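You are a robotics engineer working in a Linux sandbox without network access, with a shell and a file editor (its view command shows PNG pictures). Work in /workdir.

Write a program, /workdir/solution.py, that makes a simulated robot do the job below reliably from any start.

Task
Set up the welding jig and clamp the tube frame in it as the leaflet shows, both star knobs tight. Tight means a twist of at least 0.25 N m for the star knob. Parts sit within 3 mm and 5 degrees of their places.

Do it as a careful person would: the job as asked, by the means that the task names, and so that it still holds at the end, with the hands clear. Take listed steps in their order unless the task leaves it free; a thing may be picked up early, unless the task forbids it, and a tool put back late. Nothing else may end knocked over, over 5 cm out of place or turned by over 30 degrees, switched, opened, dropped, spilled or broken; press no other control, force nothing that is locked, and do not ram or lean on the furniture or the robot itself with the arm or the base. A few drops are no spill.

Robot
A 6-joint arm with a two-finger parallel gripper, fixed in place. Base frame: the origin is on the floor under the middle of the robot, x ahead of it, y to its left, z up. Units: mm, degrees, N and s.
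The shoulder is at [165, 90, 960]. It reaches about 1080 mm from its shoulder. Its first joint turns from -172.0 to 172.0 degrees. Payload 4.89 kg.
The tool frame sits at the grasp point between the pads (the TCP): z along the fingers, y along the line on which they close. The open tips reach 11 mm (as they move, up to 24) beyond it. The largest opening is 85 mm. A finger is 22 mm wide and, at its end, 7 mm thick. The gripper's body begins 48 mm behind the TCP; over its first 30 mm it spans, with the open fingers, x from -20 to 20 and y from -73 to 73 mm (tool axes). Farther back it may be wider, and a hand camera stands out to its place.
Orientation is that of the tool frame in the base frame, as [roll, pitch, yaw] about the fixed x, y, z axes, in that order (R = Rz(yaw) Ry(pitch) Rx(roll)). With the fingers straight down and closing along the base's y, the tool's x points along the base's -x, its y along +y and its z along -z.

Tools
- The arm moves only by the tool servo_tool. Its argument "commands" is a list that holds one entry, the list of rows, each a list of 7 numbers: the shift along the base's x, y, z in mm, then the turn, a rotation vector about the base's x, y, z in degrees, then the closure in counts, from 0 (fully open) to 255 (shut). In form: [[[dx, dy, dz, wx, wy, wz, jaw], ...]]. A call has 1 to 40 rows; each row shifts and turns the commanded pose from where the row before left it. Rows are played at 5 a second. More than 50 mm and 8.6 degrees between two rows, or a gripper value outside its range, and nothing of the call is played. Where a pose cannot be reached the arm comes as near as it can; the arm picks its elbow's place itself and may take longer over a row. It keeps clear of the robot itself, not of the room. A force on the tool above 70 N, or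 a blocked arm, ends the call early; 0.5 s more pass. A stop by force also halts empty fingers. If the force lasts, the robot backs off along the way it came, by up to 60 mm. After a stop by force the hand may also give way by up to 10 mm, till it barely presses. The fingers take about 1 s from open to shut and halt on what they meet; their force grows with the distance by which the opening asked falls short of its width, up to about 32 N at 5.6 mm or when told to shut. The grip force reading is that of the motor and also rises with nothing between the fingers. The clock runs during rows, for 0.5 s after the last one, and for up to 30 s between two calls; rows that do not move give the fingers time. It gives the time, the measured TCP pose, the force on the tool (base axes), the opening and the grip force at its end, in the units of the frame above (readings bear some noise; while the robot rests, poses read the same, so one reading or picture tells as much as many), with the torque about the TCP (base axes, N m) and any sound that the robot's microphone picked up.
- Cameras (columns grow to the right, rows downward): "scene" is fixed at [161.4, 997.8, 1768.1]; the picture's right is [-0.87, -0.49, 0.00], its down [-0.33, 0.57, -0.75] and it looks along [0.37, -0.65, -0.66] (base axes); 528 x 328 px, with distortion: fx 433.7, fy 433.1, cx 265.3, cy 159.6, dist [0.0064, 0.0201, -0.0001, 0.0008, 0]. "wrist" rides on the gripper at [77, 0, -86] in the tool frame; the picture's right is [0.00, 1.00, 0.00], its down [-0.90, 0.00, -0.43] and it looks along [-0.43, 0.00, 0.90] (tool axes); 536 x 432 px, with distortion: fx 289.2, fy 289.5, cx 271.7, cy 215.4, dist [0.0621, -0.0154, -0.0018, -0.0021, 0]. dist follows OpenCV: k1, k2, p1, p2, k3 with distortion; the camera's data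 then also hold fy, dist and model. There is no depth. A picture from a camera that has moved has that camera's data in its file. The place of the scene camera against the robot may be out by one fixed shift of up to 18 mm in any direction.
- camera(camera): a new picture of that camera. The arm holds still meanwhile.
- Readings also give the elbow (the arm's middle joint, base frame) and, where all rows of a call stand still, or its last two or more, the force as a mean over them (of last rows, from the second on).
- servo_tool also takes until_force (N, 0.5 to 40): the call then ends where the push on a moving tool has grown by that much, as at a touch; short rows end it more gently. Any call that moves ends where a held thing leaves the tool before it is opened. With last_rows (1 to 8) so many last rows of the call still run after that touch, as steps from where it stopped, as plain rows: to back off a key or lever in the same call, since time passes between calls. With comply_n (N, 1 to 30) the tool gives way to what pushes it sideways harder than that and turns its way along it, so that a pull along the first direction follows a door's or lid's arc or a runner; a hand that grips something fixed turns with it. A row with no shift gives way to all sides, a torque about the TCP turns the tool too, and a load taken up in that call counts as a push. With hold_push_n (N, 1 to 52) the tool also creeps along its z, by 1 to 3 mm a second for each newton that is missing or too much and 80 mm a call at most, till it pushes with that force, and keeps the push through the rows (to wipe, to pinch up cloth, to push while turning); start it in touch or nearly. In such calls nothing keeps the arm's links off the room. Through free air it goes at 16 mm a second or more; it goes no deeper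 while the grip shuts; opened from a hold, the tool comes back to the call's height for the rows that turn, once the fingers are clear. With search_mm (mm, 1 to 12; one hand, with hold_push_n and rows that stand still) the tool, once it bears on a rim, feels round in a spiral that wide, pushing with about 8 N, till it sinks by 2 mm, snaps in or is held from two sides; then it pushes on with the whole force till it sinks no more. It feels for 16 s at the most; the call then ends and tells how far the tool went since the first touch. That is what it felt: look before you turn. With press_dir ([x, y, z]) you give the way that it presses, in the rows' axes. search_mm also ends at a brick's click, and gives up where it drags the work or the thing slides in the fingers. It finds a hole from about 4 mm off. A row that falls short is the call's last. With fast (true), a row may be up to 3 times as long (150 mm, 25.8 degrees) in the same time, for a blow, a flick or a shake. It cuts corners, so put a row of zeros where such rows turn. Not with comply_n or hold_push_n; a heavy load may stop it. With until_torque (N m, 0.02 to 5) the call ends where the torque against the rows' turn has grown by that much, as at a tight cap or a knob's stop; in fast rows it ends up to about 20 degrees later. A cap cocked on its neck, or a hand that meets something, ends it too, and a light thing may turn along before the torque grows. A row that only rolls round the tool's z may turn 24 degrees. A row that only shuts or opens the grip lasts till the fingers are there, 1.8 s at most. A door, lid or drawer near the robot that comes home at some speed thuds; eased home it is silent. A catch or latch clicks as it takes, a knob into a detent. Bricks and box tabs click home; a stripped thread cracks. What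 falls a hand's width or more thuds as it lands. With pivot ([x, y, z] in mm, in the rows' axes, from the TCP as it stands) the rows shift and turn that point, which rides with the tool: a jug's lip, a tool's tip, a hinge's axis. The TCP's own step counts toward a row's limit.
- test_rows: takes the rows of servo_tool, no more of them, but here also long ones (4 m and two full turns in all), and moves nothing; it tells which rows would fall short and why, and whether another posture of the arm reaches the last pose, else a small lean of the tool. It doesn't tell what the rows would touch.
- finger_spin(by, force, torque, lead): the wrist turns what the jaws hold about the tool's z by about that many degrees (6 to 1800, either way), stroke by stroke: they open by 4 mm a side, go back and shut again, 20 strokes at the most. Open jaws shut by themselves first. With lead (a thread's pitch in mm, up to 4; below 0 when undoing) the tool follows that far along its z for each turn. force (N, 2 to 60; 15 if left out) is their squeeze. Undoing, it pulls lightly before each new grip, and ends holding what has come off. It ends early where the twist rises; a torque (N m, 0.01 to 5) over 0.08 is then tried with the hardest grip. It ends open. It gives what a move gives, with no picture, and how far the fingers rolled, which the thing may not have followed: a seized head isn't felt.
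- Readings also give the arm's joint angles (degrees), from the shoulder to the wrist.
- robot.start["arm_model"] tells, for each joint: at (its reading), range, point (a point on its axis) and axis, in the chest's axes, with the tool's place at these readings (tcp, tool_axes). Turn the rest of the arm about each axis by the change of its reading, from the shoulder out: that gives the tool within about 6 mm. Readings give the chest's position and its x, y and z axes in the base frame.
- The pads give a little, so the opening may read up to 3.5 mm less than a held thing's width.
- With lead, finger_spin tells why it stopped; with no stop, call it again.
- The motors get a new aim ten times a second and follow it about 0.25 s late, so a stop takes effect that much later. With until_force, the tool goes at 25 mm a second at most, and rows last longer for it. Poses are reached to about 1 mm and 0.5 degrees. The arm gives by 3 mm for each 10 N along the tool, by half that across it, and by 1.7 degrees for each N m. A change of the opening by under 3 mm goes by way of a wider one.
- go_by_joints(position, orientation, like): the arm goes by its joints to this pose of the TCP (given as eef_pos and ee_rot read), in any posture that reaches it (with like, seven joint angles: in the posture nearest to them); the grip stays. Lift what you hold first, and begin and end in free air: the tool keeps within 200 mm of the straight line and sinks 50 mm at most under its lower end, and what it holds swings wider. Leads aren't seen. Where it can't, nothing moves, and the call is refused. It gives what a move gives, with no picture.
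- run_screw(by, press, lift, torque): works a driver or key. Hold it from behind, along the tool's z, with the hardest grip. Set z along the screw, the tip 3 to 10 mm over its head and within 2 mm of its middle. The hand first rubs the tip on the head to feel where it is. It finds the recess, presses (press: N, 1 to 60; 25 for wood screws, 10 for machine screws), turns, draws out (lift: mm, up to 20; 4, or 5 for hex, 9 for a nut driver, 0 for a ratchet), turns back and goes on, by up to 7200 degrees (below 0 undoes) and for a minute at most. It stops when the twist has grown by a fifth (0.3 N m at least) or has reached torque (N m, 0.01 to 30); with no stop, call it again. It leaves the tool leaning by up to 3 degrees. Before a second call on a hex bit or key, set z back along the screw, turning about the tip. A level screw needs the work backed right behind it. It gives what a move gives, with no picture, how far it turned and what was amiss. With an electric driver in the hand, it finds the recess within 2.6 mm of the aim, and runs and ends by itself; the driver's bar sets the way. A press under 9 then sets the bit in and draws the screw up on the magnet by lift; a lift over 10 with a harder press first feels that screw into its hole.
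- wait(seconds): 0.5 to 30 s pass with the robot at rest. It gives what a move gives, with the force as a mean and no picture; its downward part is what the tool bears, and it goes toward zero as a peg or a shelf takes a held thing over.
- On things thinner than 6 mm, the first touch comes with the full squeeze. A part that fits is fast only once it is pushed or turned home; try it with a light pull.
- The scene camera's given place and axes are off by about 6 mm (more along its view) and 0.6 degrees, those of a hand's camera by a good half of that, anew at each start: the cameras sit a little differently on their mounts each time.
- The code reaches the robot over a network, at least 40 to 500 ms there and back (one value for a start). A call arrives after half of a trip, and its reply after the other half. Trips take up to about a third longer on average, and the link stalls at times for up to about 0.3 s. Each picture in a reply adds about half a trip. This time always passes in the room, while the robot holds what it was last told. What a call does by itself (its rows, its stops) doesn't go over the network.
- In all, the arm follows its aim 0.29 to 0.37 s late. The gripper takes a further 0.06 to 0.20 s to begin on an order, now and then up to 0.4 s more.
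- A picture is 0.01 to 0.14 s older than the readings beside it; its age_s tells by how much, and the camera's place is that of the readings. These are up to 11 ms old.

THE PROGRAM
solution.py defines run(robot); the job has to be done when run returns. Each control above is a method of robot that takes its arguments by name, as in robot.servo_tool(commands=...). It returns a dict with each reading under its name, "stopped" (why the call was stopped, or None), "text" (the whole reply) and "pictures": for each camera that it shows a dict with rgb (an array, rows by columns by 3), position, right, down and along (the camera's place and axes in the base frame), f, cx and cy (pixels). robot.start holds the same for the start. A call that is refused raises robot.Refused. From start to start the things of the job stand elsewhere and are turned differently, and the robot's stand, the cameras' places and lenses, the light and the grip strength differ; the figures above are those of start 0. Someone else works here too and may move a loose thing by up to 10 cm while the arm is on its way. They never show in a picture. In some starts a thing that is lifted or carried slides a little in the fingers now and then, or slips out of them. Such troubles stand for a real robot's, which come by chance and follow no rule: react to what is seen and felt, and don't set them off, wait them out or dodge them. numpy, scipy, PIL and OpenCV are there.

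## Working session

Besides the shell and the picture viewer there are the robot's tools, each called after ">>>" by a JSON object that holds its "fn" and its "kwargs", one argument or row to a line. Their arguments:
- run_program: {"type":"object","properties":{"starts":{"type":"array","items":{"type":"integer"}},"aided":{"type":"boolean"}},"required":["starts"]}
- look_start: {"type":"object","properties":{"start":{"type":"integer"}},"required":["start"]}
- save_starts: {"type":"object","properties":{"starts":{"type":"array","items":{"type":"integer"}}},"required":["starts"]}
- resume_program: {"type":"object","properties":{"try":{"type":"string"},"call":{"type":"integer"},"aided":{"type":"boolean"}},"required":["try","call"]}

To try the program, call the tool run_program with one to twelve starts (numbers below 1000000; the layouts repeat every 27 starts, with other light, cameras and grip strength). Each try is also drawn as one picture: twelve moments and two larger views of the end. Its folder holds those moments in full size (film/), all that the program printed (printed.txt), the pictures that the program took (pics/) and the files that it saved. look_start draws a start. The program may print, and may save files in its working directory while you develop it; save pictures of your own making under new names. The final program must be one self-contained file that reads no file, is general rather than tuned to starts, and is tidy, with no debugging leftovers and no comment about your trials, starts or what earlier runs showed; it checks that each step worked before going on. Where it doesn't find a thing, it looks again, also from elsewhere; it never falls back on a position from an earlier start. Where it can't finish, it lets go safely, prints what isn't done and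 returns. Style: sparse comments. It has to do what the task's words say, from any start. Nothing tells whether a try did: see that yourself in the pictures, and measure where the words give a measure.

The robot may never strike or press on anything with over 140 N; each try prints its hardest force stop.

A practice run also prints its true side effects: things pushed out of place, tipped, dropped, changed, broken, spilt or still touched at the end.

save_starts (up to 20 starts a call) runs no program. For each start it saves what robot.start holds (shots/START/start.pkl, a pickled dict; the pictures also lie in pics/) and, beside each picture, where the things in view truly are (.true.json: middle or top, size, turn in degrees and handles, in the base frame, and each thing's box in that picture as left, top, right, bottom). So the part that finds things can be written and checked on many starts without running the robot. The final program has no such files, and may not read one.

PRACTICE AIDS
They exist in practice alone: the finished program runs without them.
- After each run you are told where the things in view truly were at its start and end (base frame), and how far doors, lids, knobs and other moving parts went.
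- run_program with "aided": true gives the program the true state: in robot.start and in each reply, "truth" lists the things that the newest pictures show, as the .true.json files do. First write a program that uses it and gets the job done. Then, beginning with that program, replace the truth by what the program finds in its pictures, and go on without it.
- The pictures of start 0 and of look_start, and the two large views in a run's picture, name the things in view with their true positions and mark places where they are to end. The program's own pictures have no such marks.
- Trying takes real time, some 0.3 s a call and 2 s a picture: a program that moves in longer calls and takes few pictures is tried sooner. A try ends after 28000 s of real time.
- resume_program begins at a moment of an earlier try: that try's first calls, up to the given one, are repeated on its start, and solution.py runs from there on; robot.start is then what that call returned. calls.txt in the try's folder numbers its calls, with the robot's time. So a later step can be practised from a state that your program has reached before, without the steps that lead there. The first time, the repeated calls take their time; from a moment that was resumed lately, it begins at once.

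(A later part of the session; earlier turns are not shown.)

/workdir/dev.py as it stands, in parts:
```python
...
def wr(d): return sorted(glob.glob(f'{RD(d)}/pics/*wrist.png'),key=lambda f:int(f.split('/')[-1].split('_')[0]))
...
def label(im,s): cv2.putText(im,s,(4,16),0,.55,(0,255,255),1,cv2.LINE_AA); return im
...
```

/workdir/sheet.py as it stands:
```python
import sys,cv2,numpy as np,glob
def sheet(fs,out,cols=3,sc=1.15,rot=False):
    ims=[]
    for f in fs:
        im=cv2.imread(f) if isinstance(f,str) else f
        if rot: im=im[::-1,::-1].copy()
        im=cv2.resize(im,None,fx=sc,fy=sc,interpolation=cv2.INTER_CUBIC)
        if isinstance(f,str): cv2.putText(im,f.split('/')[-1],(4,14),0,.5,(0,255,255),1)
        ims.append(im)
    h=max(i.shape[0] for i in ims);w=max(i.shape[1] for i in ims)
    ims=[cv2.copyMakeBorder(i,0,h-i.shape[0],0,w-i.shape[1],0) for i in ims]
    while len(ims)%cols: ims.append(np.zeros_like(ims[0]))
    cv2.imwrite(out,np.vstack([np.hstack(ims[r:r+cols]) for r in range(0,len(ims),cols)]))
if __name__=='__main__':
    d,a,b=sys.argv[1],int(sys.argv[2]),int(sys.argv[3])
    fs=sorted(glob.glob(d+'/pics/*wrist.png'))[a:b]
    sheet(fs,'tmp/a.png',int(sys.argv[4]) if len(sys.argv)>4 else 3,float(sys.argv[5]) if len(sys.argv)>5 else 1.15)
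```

>>> {"fn": "run_program", "kwargs": {
  "starts": [139,157,158,159,160,161,162,163,164,165,166,167]
}}

```text
start 139: the program ran to its end; ended at 833 s after 476 calls; force stops 0; side effects: jig stop on the floor; picture: runs/025_start139/film.png
truly, at the start (base frame, mm): stop pin middle [636.0, -259.0, 766.0], turned -66.0 degrees; stop pin middle [570.0, -95.0, 768.0], turned 126.0 degrees; stop pin middle [466.0, -211.0, 766.0], turned -162.0 degrees; stop pin middle [497.0, 90.0, 766.0], turned 177.0 degrees; stop pin middle [889.0, -133.0, 766.0], turned 90.0 degrees; stop pin middle [833.0, -212.0, 766.0], turned 58.0 degrees; long frame tube middle [840.0, 202.0, 752.0], turned -103.0 degrees; short frame tube middle [639.0, 722.0, 752.0], turned 2.0 degrees; locating pin middle [576.0, -313.0, 773.0], turned -135.0 degrees; hinge barrel middle [794.0, 0.0, 751.0], turned 32.0 degrees; bridge clamp middle [621.0, -93.0, 746.0], turned -1.0 degrees; thick washer middle [486.0, -299.0, 745.0], turned -148.0 degrees; long frame tube middle [748.0, 436.0, 752.0], turned 166.0 degrees; short frame tube middle [657.0, 581.0, 752.0], turned 157.0 degrees; locating pin middle [724.0, -220.0, 773.0], turned -25.0 degrees; hinge barrel middle [811.0, -300.0, 751.0], turned 82.0 degrees
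truly, at the end (base frame, mm): stop pin middle [700.0, 350.0, 776.0], turned -20.0 degrees; stop pin middle [550.0, 300.0, 776.0], turned 171.0 degrees; stop pin middle [600.0, 50.0, 776.0], turned -146.0 degrees; stop pin middle [750.0, 300.0, 776.0], turned 120.0 degrees; stop pin middle [750.0, 100.0, 776.0], turned 86.0 degrees; long frame tube middle [840.0, 202.0, 752.0], turned -103.0 degrees; short frame tube middle [639.0, 722.0, 752.0], turned 2.0 degrees; locating pin middle [576.0, -313.0, 773.0], turned -135.0 degrees; hinge barrel middle [794.0, 0.0, 751.0], turned 32.0 degrees; bridge clamp middle [621.0, -93.0, 746.0], turned -1.0 degrees; long frame tube middle [748.0, 436.0, 752.0], turned 166.0 degrees; short frame tube middle [657.0, 581.0, 752.0], turned 157.0 degrees; hinge barrel middle [811.0, -300.0, 751.0], turned 82.0 degrees; bridge clamp middle [705.0, -101.0, 746.0], turned -10.0 degrees; thick washer middle [868.0, -88.0, 745.0], turned -139.0 degrees; star knob middle [814.0, 568.0, 753.0], turned 83.0 degrees
Not done: no stop pin is to be seen; still to be mounted: stop pin, long tube, long tube, short tube, short tube, locating pin, locating pin, hinge barrel, hinge barrel, bridge clamp, bridge clamp, washer, washer, star knob, star knob

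start 157: the program ran to its end; ended at 1415 s after 638 calls; force stops 0; side effects: none; picture: runs/025_start157/film.png
truly, at the start (base frame, mm): stop pin middle [733.0, 203.0, 766.0], turned -15.0 degrees; stop pin middle [665.0, -2.0, 752.0], turned -138.0 degrees; stop pin middle [812.0, 130.0, 766.0], turned 74.0 degrees; stop pin middle [779.0, 20.0, 766.0], turned -152.0 degrees; stop pin middle [567.0, 531.0, 766.0], turned 86.0 degrees; stop pin middle [337.0, 202.0, 766.0], turned 176.0 degrees; long frame tube middle [242.0, 569.0, 752.0], turned 34.0 degrees; short frame tube middle [78.0, 610.0, 752.0], turned 30.0 degrees; locating pin middle [539.0, -21.0, 773.0], turned -75.0 degrees; hinge barrel middle [432.0, 166.0, 751.0], turned -107.0 degrees; bridge clamp middle [663.0, 182.0, 746.0], turned 57.0 degrees; thick washer middle [632.0, 362.0, 745.0], turned 165.0 degrees; long frame tube middle [163.0, 601.0, 752.0], turned 44.0 degrees; short frame tube middle [-29.0, 716.0, 752.0], turned 22.0 degrees; locating pin middle [723.0, -12.0, 773.0], turned -30.0 degrees; hinge barrel middle [690.0, 22.0, 751.0], turned -44.0 degrees
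truly, at the end (base frame, mm): stop pin middle [531.0, 389.0, 776.0], turned 11.0 degrees; stop pin middle [389.0, 247.0, 776.0], turned -116.0 degrees; stop pin middle [318.0, 531.0, 776.0], turned 122.0 degrees; stop pin middle [460.0, 247.0, 776.0], turned -123.0 degrees; stop pin middle [389.0, 531.0, 776.0], turned 101.0 degrees; stop pin middle [247.0, 389.0, 776.0], turned -153.0 degrees; long frame tube middle [335.0, 336.0, 784.0], turned 135.0 degrees; short frame tube middle [301.0, 478.0, 784.0], turned 45.0 degrees; locating pin middle [318.0, 459.0, 783.0], turned 74.0 degrees; hinge barrel middle [460.0, 319.0, 786.0], turned 73.0 degrees; bridge clamp middle [354.0, 425.0, 803.0], turned 135.0 degrees; thick washer middle [354.0, 424.0, 814.0], turned -165.0 degrees; long frame tube middle [443.0, 442.0, 784.0], turned -45.0 degrees; short frame tube middle [478.0, 300.0, 784.0], turned -135.0 degrees; locating pin middle [460.0, 319.0, 783.0], turned -59.0 degrees; hinge barrel middle [318.0, 459.0, 786.0], turned 106.0 degrees
The frame is clamped in the jig and both knobs are tight.

start 158: the program ran to its end; ended at 1452 s after 597 calls; force stops 0; side effects: none; picture: runs/025_start158/film.png
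truly, at the start (base frame, mm): stop pin middle [598.0, -155.0, 766.0], turned 39.0 degrees; stop pin middle [998.0, -362.0, 766.0], turned -168.0 degrees; stop pin middle [901.0, -513.0, 766.0], turned -163.0 degrees; stop pin middle [643.0, -540.0, 766.0], turned -110.0 degrees; stop pin middle [846.0, -289.0, 766.0], turned -16.0 degrees; stop pin middle [916.0, -239.0, 766.0], turned -143.0 degrees; long frame tube middle [706.0, 189.0, 752.0], turned -2.0 degrees; short frame tube middle [695.0, 394.0, 752.0], turned 169.0 degrees; locating pin middle [941.0, -293.0, 773.0], turned 74.0 degrees; hinge barrel middle [743.0, -420.0, 751.0], turned -135.0 degrees; bridge clamp middle [840.0, -556.0, 746.0], turned 179.0 degrees; thick washer middle [773.0, -285.0, 745.0], turned -107.0 degrees; long frame tube middle [713.0, 286.0, 752.0], turned -6.0 degrees; short frame tube middle [731.0, 508.0, 752.0], turned -5.0 degrees; locating pin middle [593.0, -218.0, 773.0], turned 46.0 degrees; hinge barrel middle [938.0, -169.0, 751.0], turned -161.0 degrees
truly, at the end (base frame, mm): stop pin middle [800.0, 100.0, 776.0], turned 55.0 degrees; stop pin middle [650.0, 50.0, 776.0], turned -152.0 degrees; stop pin middle [700.0, -200.0, 776.0], turned -119.0 degrees; stop pin middle [650.0, -150.0, 776.0], turned 95.0 degrees; stop pin middle [850.0, -150.0, 776.0], turned -1.0 degrees; stop pin middle [850.0, 50.0, 776.0], turned -114.0 degrees; long frame tube middle [825.0, -50.0, 784.0], turned -90.0 degrees; short frame tube middle [750.0, -176.0, 784.0], turned 180.0 degrees; locating pin middle [750.0, -151.0, 783.0], turned 13.0 degrees; hinge barrel middle [749.0, -151.0, 786.0], turned 175.0 degrees; bridge clamp middle [751.0, -101.0, 803.0], turned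 -90.0 degrees; thick washer middle [750.0, 0.0, 814.0], turned -92.0 degrees; long frame tube middle [675.0, -50.0, 784.0], turned 90.0 degrees; short frame tube middle [750.0, 75.0, 784.0], turned 0.0 degrees; locating pin middle [750.0, 50.0, 783.0], turned 166.0 degrees; hinge barrel middle [750.0, 50.0, 786.0], turned -56.0 degrees
The frame is clamped in the jig and both knobs are tight.

start 159: the program ran to its end; ended at 1365 s after 521 calls; force stops 0; side effects: none; picture: runs/025_start159/film.png
truly, at the start (base frame, mm): stop pin middle [689.0, -138.0, 766.0], turned 12.0 degrees; stop pin middle [600.0, -61.0, 766.0], turned -98.0 degrees; stop pin middle [566.0, -254.0, 766.0], turned -4.0 degrees; stop pin middle [942.0, -290.0, 766.0], turned -62.0 degrees; stop pin middle [576.0, -123.0, 766.0], turned -47.0 degrees; stop pin middle [861.0, -446.0, 766.0], turned 20.0 degrees; long frame tube middle [708.0, 292.0, 752.0], turned -2.0 degrees; short frame tube middle [658.0, 436.0, 752.0], turned -174.0 degrees; locating pin middle [711.0, -407.0, 773.0], turned -131.0 degrees; hinge barrel middle [841.0, -193.0, 751.0], turned 100.0 degrees; bridge clamp middle [744.0, -260.0, 746.0], turned 1.0 degrees; thick washer middle [664.0, -490.0, 745.0], turned -18.0 degrees; long frame tube middle [741.0, 359.0, 752.0], turned -2.0 degrees; short frame tube middle [776.0, 575.0, 752.0], turned -88.0 degrees; locating pin middle [886.0, -172.0, 773.0], turned -136.0 degrees; hinge barrel middle [874.0, -349.0, 751.0], turned 18.0 degrees
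truly, at the end (base frame, mm): stop pin middle [700.0, -100.0, 776.0], turned 87.0 degrees; stop pin middle [850.0, -50.0, 776.0], turned -113.0 degrees; stop pin middle [800.0, 200.0, 776.0], turned 27.0 degrees; stop pin middle [650.0, -50.0, 776.0], turned -47.0 degrees; stop pin middle [850.0, 150.0, 776.0], turned -17.0 degrees; stop pin middle [650.0, 150.0, 776.0], turned 65.0 degrees; long frame tube middle [825.0, 50.0, 784.0], turned -90.0 degrees; short frame tube middle [751.0, 175.0, 784.0], turned 0.0 degrees; locating pin middle [750.0, -50.0, 783.0], turned -176.0 degrees; hinge barrel middle [750.0, 150.0, 786.0], turned -140.0 degrees; bridge clamp middle [750.0, 0.0, 803.0], turned 90.0 degrees; thick washer middle [750.0, -1.0, 814.0], turned 12.0 degrees; long frame tube middle [675.0, 51.0, 784.0], turned 90.0 degrees; short frame tube middle [750.0, -75.0, 784.0], turned -180.0 degrees; locating pin middle [750.0, 150.0, 783.0], turned -32.0 degrees; hinge barrel middle [751.0, -50.0, 786.0], turned -42.0 degrees
The frame is clamped in the jig and both knobs are tight.

start 160: the program ran to its end; ended at 1222 s after 541 calls; force stops 0; side effects: none; picture: runs/025_start160/film.png
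truly, at the start (base frame, mm): stop pin middle [958.0, -470.0, 766.0], turned -171.0 degrees; stop pin middle [577.0, -63.0, 766.0], turned 122.0 degrees; stop pin middle [602.0, -209.0, 766.0], turned 133.0 degrees; stop pin middle [881.0, -383.0, 766.0], turned 163.0 degrees; stop pin middle [566.0, -363.0, 766.0], turned 157.0 degrees; stop pin middle [881.0, -323.0, 766.0], turned -113.0 degrees; long frame tube middle [852.0, 201.0, 752.0], turned -177.0 degrees; short frame tube middle [679.0, 358.0, 752.0], turned 178.0 degrees; locating pin middle [618.0, -577.0, 773.0], turned -107.0 degrees; hinge barrel middle [680.0, -566.0, 751.0], turned -161.0 degrees; bridge clamp middle [729.0, -348.0, 746.0], turned 3.0 degrees; thick washer middle [814.0, -500.0, 745.0], turned -72.0 degrees; long frame tube middle [750.0, 250.0, 752.0], turned 1.0 degrees; short frame tube middle [858.0, 426.0, 752.0], turned 81.0 degrees; locating pin middle [579.0, -411.0, 773.0], turned 46.0 degrees; hinge barrel middle [659.0, -237.0, 751.0], turned -5.0 degrees
truly, at the end (base frame, mm): stop pin middle [650.0, -150.0, 776.0], turned -142.0 degrees; stop pin middle [850.0, 50.0, 776.0], turned 137.0 degrees; stop pin middle [800.0, 100.0, 776.0], turned 131.0 degrees; stop pin middle [650.0, 50.0, 776.0], turned 177.0 degrees; stop pin middle [700.0, -200.0, 776.0], turned 157.0 degrees; stop pin middle [850.0, -150.0, 776.0], turned -98.0 degrees; long frame tube middle [675.0, -50.0, 784.0], turned 90.0 degrees; short frame tube middle [750.0, 76.0, 784.0], turned 0.0 degrees; locating pin middle [750.0, -150.0, 783.0], turned -136.0 degrees; hinge barrel middle [750.0, -151.0, 786.0], turned 153.0 degrees; bridge clamp middle [750.0, -100.0, 803.0], turned 90.0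 degrees; thick washer middle [750.0, -99.0, 814.0], turned -43.0 degrees; long frame tube middle [825.0, -50.0, 784.0], turned -90.0 degrees; short frame tube middle [749.0, -175.0, 784.0], turned 180.0 degrees; locating pin middle [750.0, 50.0, 783.0], turned -178.0 degrees; hinge barrel middle [750.0, 51.0, 786.0], turned -6.0 degrees
The frame is clamped in the jig and both knobs are tight.

start 161: the program ran to its end; ended at 1475 s after 595 calls; force stops 0; side effects: none; picture: runs/025_start161/film.png
truly, at the start (base frame, mm): stop pin middle [691.0, -57.0, 766.0], turned 23.0 degrees; stop pin middle [390.0, 26.0, 766.0], turned -39.0 degrees; stop pin middle [788.0, -229.0, 766.0], turned -97.0 degrees; stop pin middle [711.0, 15.0, 766.0], turned 146.0 degrees; stop pin middle [547.0, -330.0, 766.0], turned 30.0 degrees; stop pin middle [384.0, -90.0, 766.0], turned -95.0 degrees; long frame tube middle [591.0, 340.0, 752.0], turned -6.0 degrees; short frame tube middle [401.0, 390.0, 752.0], turned -86.0 degrees; locating pin middle [833.0, -265.0, 773.0], turned -100.0 degrees; hinge barrel middle [557.0, -109.0, 751.0], turned -156.0 degrees; bridge clamp middle [603.0, -396.0, 746.0], turned 95.0 degrees; thick washer middle [760.0, -170.0, 745.0], turned -170.0 degrees; long frame tube middle [718.0, 486.0, 752.0], turned 15.0 degrees; short frame tube middle [612.0, 600.0, 752.0], turned 25.0 degrees; locating pin middle [684.0, -229.0, 773.0], turned -16.0 degrees; hinge barrel middle [724.0, 82.0, 751.0], turned 162.0 degrees
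truly, at the end (base frame, mm): stop pin middle [500.0, -50.0, 776.0], turned -3.0 degrees; stop pin middle [450.0, 200.0, 776.0], turned -29.0 degrees; stop pin middle [650.0, 0.0, 776.0], turned -82.0 degrees; stop pin middle [650.0, 200.0, 776.0], turned 161.0 degrees; stop pin middle [600.0, 250.0, 776.0], turned 90.0 degrees; stop pin middle [450.0, 0.0, 776.0], turned -50.0 degrees; long frame tube middle [625.0, 100.0, 784.0], turned -90.0 degrees; short frame tube middle [551.0, -25.0, 784.0], turned 180.0 degrees; locating pin middle [550.0, 0.0, 783.0], turned -164.0 degrees; hinge barrel middle [550.0, 1.0, 786.0], turned 24.0 degrees; bridge clamp middle [550.0, 50.0, 803.0], turned 90.0 degrees; thick washer middle [550.0, 149.0, 814.0], turned -145.0 degrees; long frame tube middle [475.0, 100.0, 784.0], turned 90.0 degrees; short frame tube middle [550.0, 225.0, 784.0], turned 0.0 degrees; locating pin middle [550.0, 200.0, 783.0], turned 104.0 degrees; hinge barrel middle [550.0, 200.0, 786.0], turned -107.0 degrees
The frame is clamped in the jig and both knobs are tight.

start 162: the program ran to its end; ended at 1266 s after 557 calls; force stops 0; side effects: none; picture: runs/025_start162/film.png
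truly, at the start (base frame, mm): stop pin middle [918.0, -246.0, 766.0], turned -56.0 degrees; stop pin middle [576.0, -258.0, 766.0], turned 142.0 degrees; stop pin middle [595.0, -517.0, 766.0], turned -72.0 degrees; stop pin middle [926.0, -174.0, 766.0], turned 36.0 degrees; stop pin middle [878.0, -416.0, 766.0], turned 169.0 degrees; stop pin middle [573.0, -446.0, 766.0], turned -100.0 degrees; long frame tube middle [738.0, 236.0, 752.0], turned -3.0 degrees; short frame tube middle [736.0, 364.0, 752.0], turned 178.0 degrees; locating pin middle [593.0, -140.0, 773.0], turned 41.0 degrees; hinge barrel middle [825.0, -397.0, 751.0], turned 34.0 degrees; bridge clamp middle [731.0, -299.0, 746.0], turned 3.0 degrees; long frame tube middle [709.0, 298.0, 752.0], turned 0.0 degrees; short frame tube middle [777.0, 523.0, 752.0], turned 119.0 degrees; locating pin middle [941.0, -352.0, 773.0], turned 96.0 degrees; hinge barrel middle [752.0, -469.0, 751.0], turned -152.0 degrees; bridge clamp middle [840.0, -278.0, 746.0], turned -15.0 degrees
truly, at the end (base frame, mm): stop pin middle [850.0, -100.0, 776.0], turned -40.0 degrees; stop pin middle [800.0, 150.0, 776.0], turned 143.0 degrees; stop pin middle [650.0, 99.0, 776.0], turned -12.0 degrees; stop pin middle [850.0, 99.0, 776.0], turned 52.0 degrees; stop pin middle [650.0, -100.0, 776.0], turned -177.0 degrees; stop pin middle [700.0, -150.0, 776.0], turned -85.0 degrees; long frame tube middle [675.0, 0.0, 784.0], turned 90.0 degrees; short frame tube middle [751.0, -126.0, 784.0], turned 180.0 degrees; locating pin middle [750.0, 100.0, 783.0], turned -18.0 degrees; hinge barrel middle [750.0, -101.0, 786.0], turned -40.0 degrees; bridge clamp middle [750.0, 50.0, 803.0], turned 90.0 degrees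; thick washer middle [750.0, 50.0, 814.0], turned 159.0 degrees; long frame tube middle [825.0, -1.0, 784.0], turned -90.0 degrees; short frame tube middle [751.0, 124.0, 784.0], turned 0.0 degrees; locating pin middle [750.0, -101.0, 783.0], turned 37.0 degrees; hinge barrel middle [749.0, 99.0, 786.0], turned 163.0 degrees
The frame is clamped in the jig and both knobs are tight.

start 163: the program ran to its end; ended at 1214 s after 524 calls; force stops 0; side effects: none; picture: runs/025_start163/film.png
truly, at the start (base frame, mm): stop pin middle [389.0, -389.0, 766.0], turned -140.0 degrees; stop pin middle [835.0, -446.0, 766.0], turned -25.0 degrees; stop pin middle [711.0, -591.0, 766.0], turned 150.0 degrees; stop pin middle [544.0, -552.0, 766.0], turned -51.0 degrees; stop pin middle [855.0, -396.0, 766.0], turned 31.0 degrees; stop pin middle [393.0, -285.0, 766.0], turned -71.0 degrees; long frame tube middle [554.0, 24.0, 752.0], turned -3.0 degrees; short frame tube middle [484.0, 176.0, 752.0], turned 179.0 degrees; locating pin middle [707.0, -295.0, 773.0], turned -134.0 degrees; hinge barrel middle [390.0, -336.0, 751.0], turned 118.0 degrees; bridge clamp middle [769.0, -667.0, 746.0], turned -175.0 degrees; thick washer middle [367.0, -485.0, 745.0], turned -32.0 degrees; long frame tube middle [612.0, 89.0, 752.0], turned -6.0 degrees; short frame tube middle [532.0, 335.0, 752.0], turned -131.0 degrees; locating pin middle [585.0, -672.0, 773.0], turned 105.0 degrees; hinge barrel middle [755.0, -99.0, 751.0], turned 22.0 degrees
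truly, at the end (base frame, mm): stop pin middle [600.0, -50.0, 776.0], turned -95.0 degrees; stop pin middle [450.0, -300.0, 776.0], turned -36.0 degrees; stop pin middle [450.0, -100.0, 776.0], turned 166.0 degrees; stop pin middle [650.0, -301.0, 776.0], turned -35.0 degrees; stop pin middle [650.0, -101.0, 776.0], turned 32.0 degrees; stop pin middle [500.0, -350.0, 776.0], turned -85.0 degrees; long frame tube middle [475.0, -200.0, 784.0], turned 90.0 degrees; short frame tube middle [550.0, -75.0, 784.0], turned 0.0 degrees; locating pin middle [550.0, -101.0, 783.0], turned 167.0 degrees; hinge barrel middle [550.0, -300.0, 786.0], turned 57.0 degrees; bridge clamp middle [551.0, -250.0, 803.0], turned -90.0 degrees; long frame tube middle [626.0, -200.0, 784.0], turned -90.0 degrees; short frame tube middle [550.0, -326.0, 784.0], turned 180.0 degrees; locating pin middle [550.0, -300.0, 783.0], turned 75.0 degrees; hinge barrel middle [550.0, -101.0, 786.0], turned -53.0 degrees; bridge clamp middle [549.0, -150.0, 803.0], turned 90.0 degrees
The frame is clamped in the jig and both knobs are tight.

start 164: the program ran to its end; ended at 1465 s after 679 calls; force stops 0; side effects: none; picture: runs/025_start164/film.png
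truly, at the start (base frame, mm): stop pin middle [585.0, 101.0, 766.0], turned -41.0 degrees; stop pin middle [566.0, -253.0, 766.0], turned 37.0 degrees; stop pin middle [694.0, -432.0, 766.0], turned 149.0 degrees; stop pin middle [1002.0, -266.0, 766.0], turned -162.0 degrees; stop pin middle [875.0, -207.0, 766.0], turned 176.0 degrees; stop pin middle [585.0, -164.0, 766.0], turned 175.0 degrees; long frame tube middle [776.0, 237.0, 752.0], turned 3.0 degrees; short frame tube middle [662.0, 496.0, 752.0], turned 172.0 degrees; locating pin middle [605.0, -458.0, 773.0], turned 102.0 degrees; hinge barrel middle [906.0, -118.0, 751.0], turned 88.0 degrees; bridge clamp middle [759.0, -256.0, 746.0], turned 38.0 degrees; thick washer middle [915.0, -271.0, 745.0], turned 11.0 degrees; long frame tube middle [762.0, 317.0, 752.0], turned -3.0 degrees; short frame tube middle [705.0, 403.0, 752.0], turned 25.0 degrees; locating pin middle [796.0, -364.0, 773.0], turned -88.0 degrees; hinge barrel middle [753.0, -385.0, 751.0], turned 20.0 degrees
truly, at the end (base frame, mm): stop pin middle [850.0, 100.0, 776.0], turned -41.0 degrees; stop pin middle [700.0, -151.0, 776.0], turned 37.0 degrees; stop pin middle [650.0, 100.0, 776.0], turned -149.0 degrees; stop pin middle [650.0, -100.0, 776.0], turned -147.0 degrees; stop pin middle [850.0, -100.0, 776.0], turned -151.0 degrees; stop pin middle [800.0, 150.0, 776.0], turned -155.0 degrees; long frame tube middle [825.0, -1.0, 784.0], turned -90.0 degrees; short frame tube middle [751.0, -126.0, 784.0], turned -180.0 degrees; locating pin middle [750.0, -100.0, 783.0], turned 56.0 degrees; hinge barrel middle [750.0, 99.0, 786.0], turned 13.0 degrees; bridge clamp middle [750.0, 50.0, 803.0], turned 90.0 degrees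; thick washer middle [750.0, -50.0, 814.0], turned 22.0 degrees; long frame tube middle [674.0, 1.0, 784.0], turned 90.0 degrees; short frame tube middle [750.0, 125.0, 784.0], turned 0.0 degrees; locating pin middle [750.0, 99.0, 783.0], turned 32.0 degrees; hinge barrel middle [750.0, -99.0, 786.0], turned -25.0 degrees
The frame is clamped in the jig and both knobs are tight.

start 165: the program ran to its end; ended at 1397 s after 565 calls; force stops 0; side effects: none; picture: runs/025_start165/film.png
truly, at the start (base frame, mm): stop pin middle [578.0, -462.0, 766.0], turned -143.0 degrees; stop pin middle [580.0, -262.0, 766.0], turned 141.0 degrees; stop pin middle [622.0, -621.0, 766.0], turned 117.0 degrees; stop pin middle [673.0, -358.0, 766.0], turned -11.0 degrees; stop pin middle [559.0, -318.0, 766.0], turned 156.0 degrees; stop pin middle [573.0, -639.0, 766.0], turned 138.0 degrees; long frame tube middle [798.0, 99.0, 752.0], turned 0.0 degrees; short frame tube middle [783.0, 229.0, 752.0], turned 175.0 degrees; locating pin middle [893.0, -594.0, 773.0], turned -86.0 degrees; hinge barrel middle [969.0, -416.0, 751.0], turned 42.0 degrees; bridge clamp middle [721.0, -447.0, 746.0], turned 2.0 degrees; thick washer middle [903.0, -417.0, 745.0], turned -68.0 degrees; long frame tube middle [759.0, 153.0, 752.0], turned 3.0 degrees; short frame tube middle [688.0, 307.0, 752.0], turned 172.0 degrees; locating pin middle [763.0, -581.0, 773.0], turned -127.0 degrees; hinge barrel middle [891.0, -295.0, 751.0], turned -93.0 degrees
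truly, at the end (base frame, mm): stop pin middle [800.0, 0.0, 776.0], turned -158.0 degrees; stop pin middle [850.0, -50.0, 776.0], turned 170.0 degrees; stop pin middle [700.0, -301.0, 776.0], turned 147.0 degrees; stop pin middle [650.0, -250.0, 776.0], turned 5.0 degrees; stop pin middle [850.0, -251.0, 776.0], turned 171.0 degrees; stop pin middle [650.0, -50.0, 776.0], turned -177.0 degrees; long frame tube middle [826.0, -150.0, 784.0], turned -90.0 degrees; short frame tube middle [750.0, -276.0, 784.0], turned 180.0 degrees; locating pin middle [750.0, -251.0, 783.0], turned -147.0 degrees; hinge barrel middle [750.0, -251.0, 786.0], turned -18.0 degrees; bridge clamp middle [750.0, -201.0, 803.0], turned 90.0 degrees; thick washer middle [750.0, -200.0, 814.0], turned -53.0 degrees; long frame tube middle [675.0, -149.0, 784.0], turned 90.0 degrees; short frame tube middle [750.0, -25.0, 784.0], turned 0.0 degrees; locating pin middle [750.0, -51.0, 783.0], turned -171.0 degrees; hinge barrel middle [749.0, -51.0, 786.0], turned 177.0 degrees
The frame is clamped in the jig and both knobs are tight.

start 166: the program ran to its end; ended at 1618 s after 730 calls; force stops 0; side effects: none; picture: runs/025_start166/film.png
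truly, at the start (base frame, mm): stop pin middle [636.0, -259.0, 766.0], turned -66.0 degrees; stop pin middle [570.0, -95.0, 768.0], turned 126.0 degrees; stop pin middle [466.0, -211.0, 766.0], turned -162.0 degrees; stop pin middle [497.0, 90.0, 766.0], turned 177.0 degrees; stop pin middle [889.0, -133.0, 766.0], turned 90.0 degrees; stop pin middle [833.0, -212.0, 766.0], turned 58.0 degrees; long frame tube middle [840.0, 202.0, 752.0], turned -103.0 degrees; short frame tube middle [639.0, 722.0, 752.0], turned 2.0 degrees; locating pin middle [576.0, -313.0, 773.0], turned -135.0 degrees; hinge barrel middle [794.0, 0.0, 751.0], turned 32.0 degrees; bridge clamp middle [621.0, -93.0, 746.0], turned -1.0 degrees; thick washer middle [486.0, -299.0, 745.0], turned -148.0 degrees; long frame tube middle [748.0, 436.0, 752.0], turned 166.0 degrees; short frame tube middle [657.0, 581.0, 752.0], turned 157.0 degrees; locating pin middle [724.0, -220.0, 773.0], turned -25.0 degrees; hinge barrel middle [811.0, -300.0, 751.0], turned 82.0 degrees
truly, at the end (base frame, mm): stop pin middle [600.0, 50.0, 776.0], turned -49.0 degrees; stop pin middle [550.0, 100.0, 776.0], turned 151.0 degrees; stop pin middle [550.0, 300.0, 776.0], turned -116.0 degrees; stop pin middle [750.0, 300.0, 776.0], turned -168.0 degrees; stop pin middle [750.0, 100.0, 776.0], turned 104.0 degrees; stop pin middle [700.0, 350.0, 776.0], turned 102.0 degrees; long frame tube middle [725.0, 200.0, 784.0], turned -90.0 degrees; short frame tube middle [650.0, 75.0, 784.0], turned -180.0 degrees; locating pin middle [650.0, 100.0, 783.0], turned -180.0 degrees; hinge barrel middle [650.0, 300.0, 786.0], turned 143.0 degrees; bridge clamp middle [650.0, 150.0, 803.0], turned 90.0 degrees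; thick washer middle [650.0, 149.0, 814.0], turned -101.0 degrees; long frame tube middle [575.0, 200.0, 784.0], turned 90.0 degrees; short frame tube middle [650.0, 325.0, 784.0], turned 0.0 degrees; locating pin middle [650.0, 300.0, 783.0], turned 101.0 degrees; hinge barrel middle [650.0, 100.0, 786.0], turned 22.0 degrees
The frame is clamped in the jig and both knobs are tight.

start 167: the program ran to its end; ended at 1424 s after 632 calls; force stops 0; side effects: none; picture: runs/025_start167/film.png
truly, at the start (base frame, mm): stop pin middle [593.0, -524.0, 766.0], turned 113.0 degrees; stop pin middle [731.0, -254.0, 766.0], turned 9.0 degrees; stop pin middle [737.0, -312.0, 766.0], turned -49.0 degrees; stop pin middle [568.0, -33.0, 766.0], turned 22.0 degrees; stop pin middle [656.0, -573.0, 766.0], turned 77.0 degrees; stop pin middle [708.0, -382.0, 766.0], turned 35.0 degrees; long frame tube middle [706.0, 174.0, 752.0], turned 1.0 degrees; short frame tube middle [715.0, 322.0, 752.0], turned 172.0 degrees; locating pin middle [948.0, -430.0, 773.0], turned -80.0 degrees; hinge barrel middle [889.0, 12.0, 751.0], turned -22.0 degrees; bridge clamp middle [852.0, -342.0, 746.0], turned -13.0 degrees; thick washer middle [777.0, -557.0, 745.0], turned -176.0 degrees; long frame tube middle [837.0, 242.0, 752.0], turned -8.0 degrees; short frame tube middle [696.0, 421.0, 752.0], turned 25.0 degrees; locating pin middle [739.0, -520.0, 750.0], turned 51.0 degrees; hinge barrel middle [583.0, -219.0, 751.0], turned 43.0 degrees
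truly, at the end (base frame, mm): stop pin middle [700.0, -200.0, 776.0], turned 144.0 degrees; stop pin middle [800.0, 100.0, 776.0], turned 83.0 degrees; stop pin middle [850.0, -150.0, 776.0], turned -33.0 degrees; stop pin middle [850.0, 50.0, 776.0], turned 37.0 degrees; stop pin middle [650.0, 50.0, 776.0], turned 122.0 degrees; stop pin middle [650.0, -150.0, 776.0], turned 4.0 degrees; long frame tube middle [826.0, -50.0, 784.0], turned -90.0 degrees; short frame tube middle [750.0, -176.0, 784.0], turned 179.0 degrees; locating pin middle [750.0, 50.0, 783.0], turned -140.0 degrees; hinge barrel middle [750.0, 50.0, 786.0], turned -112.0 degrees; bridge clamp middle [749.0, -99.0, 803.0], turned 90.0 degrees; thick washer middle [750.0, -1.0, 814.0], turned -146.0 degrees; long frame tube middle [675.0, -50.0, 784.0], turned 90.0 degrees; short frame tube middle [751.0, 75.0, 784.0], turned 0.0 degrees; locating pin middle [750.0, -150.0, 783.0], turned -53.0 degrees; hinge barrel middle [751.0, -150.0, 786.0], turned -17.0 degrees
The frame is clamped in the jig and both knobs are tight.
```

```bash
cd /workdir; head -c 600 runs/025_start139/calls.txt; echo; grep -n -i -E "left the tool|thud" runs/025_start139/calls.txt | cut -c1-250; for d in runs/025_start*; do echo $d slips $(grep -c "left the tool" $d/calls.txt) spins $(grep -c finger_spin $d/calls.txt) torque $(grep -c "torque asked" $d/calls.txt); done; grep finger_spin runs/025_start157/calls.txt | cut -c1-400; ls runs/025_start157/film; ls runs/025_start139/pics | head -50 | tr '\n' ' '
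```

```text
1 1.1 s servo_tool
2 1.1 s camera
3 3.3 s servo_tool
4 3.4 s camera
5 7.6 s servo_tool
6 7.6 s camera
7 10.3 s servo_tool
8 10.4 s camera
9 13.3 s servo_tool
10 13.4 s camera
11 16.3 s servo_tool
12 16.4 s camera
13 19.1 s servo_tool
14 19.2 s camera
15 23.7 s servo_tool
16 23.8 s camera
17 27.2 s servo_tool
18 27.2 s camera
19 29.3 s servo_tool
20 29.3 s camera
21 31.4 s servo_tool
22 33.0 s wait
23 33.0 s camera
24 35.6 s servo_tool
25 37.2 s wait
26 37.2 s camera
27 39.0 s servo_tool
28 39.0 s camera
29 41.8 s servo_tool
30 41.9 s camera
31 43.8 s servo_tool
32 43.9 s camera
33 45.8 s servo
runs/025_start139 slips 0 spins 0 torque 0
runs/025_start157 slips 0 spins 8 torque 0
runs/025_start158 slips 0 spins 8 torque 0
runs/025_start159 slips 0 spins 8 torque 0
runs/025_start160 slips 0 spins 8 torque 0
runs/025_start161 slips 0 spins 8 torque 0
runs/025_start162 slips 0 spins 8 torque 0
runs/025_start163 slips 0 spins 8 torque 0
runs/025_start164 slips 0 spins 8 torque 0
runs/025_start165 slips 0 spins 8 torque 0
runs/025_start166 slips 0 spins 8 torque 0
runs/025_start167 slips 0 spins 8 torque 0
583 1070.7 s finger_spin
586 1084.6 s finger_spin
589 1158.6 s finger_spin
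590 1208.4 s finger_spin
613 1252.7 s finger_spin
616 1267.0 s finger_spin
619 1341.5 s finger_spin
620 1390.2 s finger_spin
00_0s.png
01_43s.png
02_104s.png
03_155s.png
04_218s.png
05_305s.png
06_471s.png
07_659s.png
08_816s.png
09_960s.png
10_1220s.png
11_1415s.png
000_scene.json 000_scene.png 000_wrist.json 000_wrist.png 002_wrist.json 002_wrist.png 004_wrist.json 004_wrist.png 007_wrist.json 007_wrist.png 009_wrist.json 009_wrist.png 012_wrist.json 012_wrist.png 014_wrist.json 014_wrist.png 017_wrist.json 017_wrist.png 019_wrist.json 019_wrist.png 022_wrist.json 022_wrist.png 024_wrist.json 024_wrist.png 028_wrist.json 028_wrist.png 031_wrist.json 031_wrist.png 034_wrist.json 034_wrist.png 036_wrist.json 036_wrist.png 038_wrist.json 038_wrist.png 042_wrist.json 042_wrist.png 044_wrist.json 044_wrist.png 047_wrist.json 047_wrist.png 049_wrist.json 049_wrist.png 052_wrist.json 052_wrist.png 065_wrist.json 065_wrist.png 067_wrist.json 067_wrist.png 071_wrist.json 071_wrist.png 
```

View /workdir/runs/025_start139/film.png

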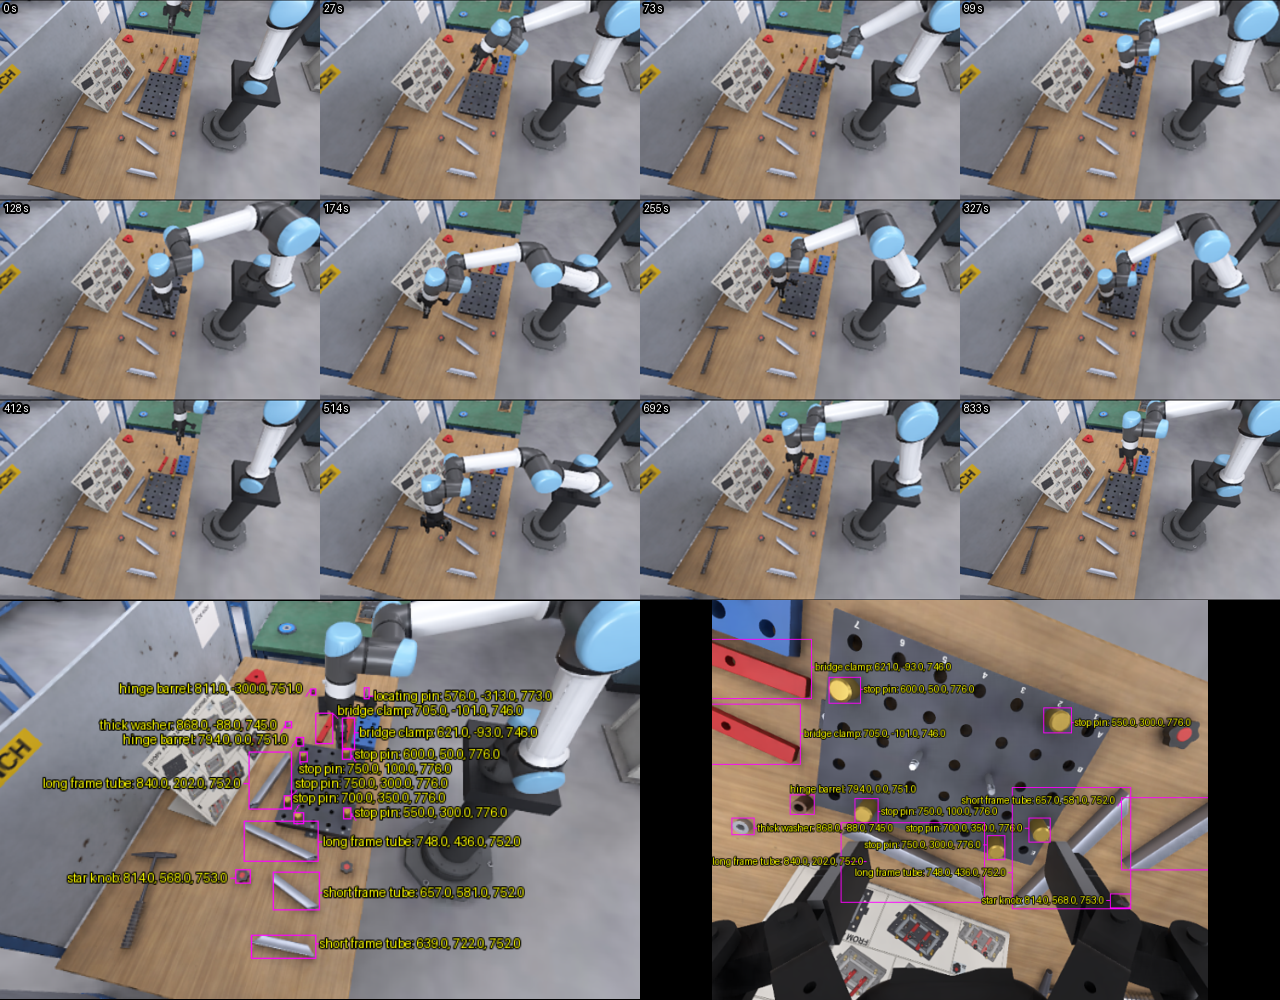

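```bash
cd /workdir && sed -n 40,100p runs/025_start139/calls.txt | awk '{printf "%s:%s:%s ",$1,$2,substr($4,1,3)}'; python - <<'E'
from dev import *
fs=wr('025_start139')[1:]; cams=[l.split()[0] for l in open('runs/025_start139/calls.txt') if 'camera' in l]
ims=[label(cv2.resize(cv2.imread(f),None,fx=.75,fy=.75),c) for f,c in list(zip(fs,cams))[19:31]]
cv2.imwrite('tmp/a.png',np.vstack([np.hstack(ims[i:i+4]) for i in range(0,12,4)]))
ims=[]
for k in range(157,168):
    im=cv2.imread(f'runs/025_start{k}/film.png')[600:,712:1208]; ims.append(label(im.copy(),str(k)))
ims.append(ims[0]*0)
cv2.imwrite('tmp/b.png',np.vstack([np.hstack(ims[i:i+4]) for i in range(0,12,4)]))
E
```

```text
40:53.6:ser 41:53.7:cam 42:73.0:ser 43:73.1:cam 44:76.8:ser 45:80.7:ser 46:81.7:ser 47:82.8:ser 48:84.7:ser 49:87.2:ser 50:88.8:ser 51:91.7:wai 52:94.2:ser 53:94.2:cam 54:97.4:ser 55:97.5:cam 56:99.4:ser 57:101.0:wai 58:101.0:cam 59:102.6:ser 60:102.6:cam 61:104.6:ser 62:104.6:cam 63:106.2:ser 64:107.7:wai 65:107.8:cam 66:114.2:ser 67:115.8:wai 68:115.9:cam 69:118.4:ser 70:118.4:cam 71:121.4:ser 72:121.5:cam 73:124.3:ser 74:125.9:wai 75:125.9:cam 76:128.3:ser 77:128.3:cam 78:130.7:ser 79:130.7:cam 80:133.1:ser 81:133.1:cam 82:135.5:ser 83:135.5:cam 84:137.9:ser 85:137.9:cam 86:140.4:ser 87:140.5:cam 88:152.7:ser 89:152.7:cam 90:155.0:ser 91:155.1:cam 92:157.1:ser 93:157.2:cam 94:159.3:ser 95:159.4:cam 96:162.9:ser 97:163.0:cam 98:165.3:ser 99:165.4:cam 100:168.7:ser 
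```

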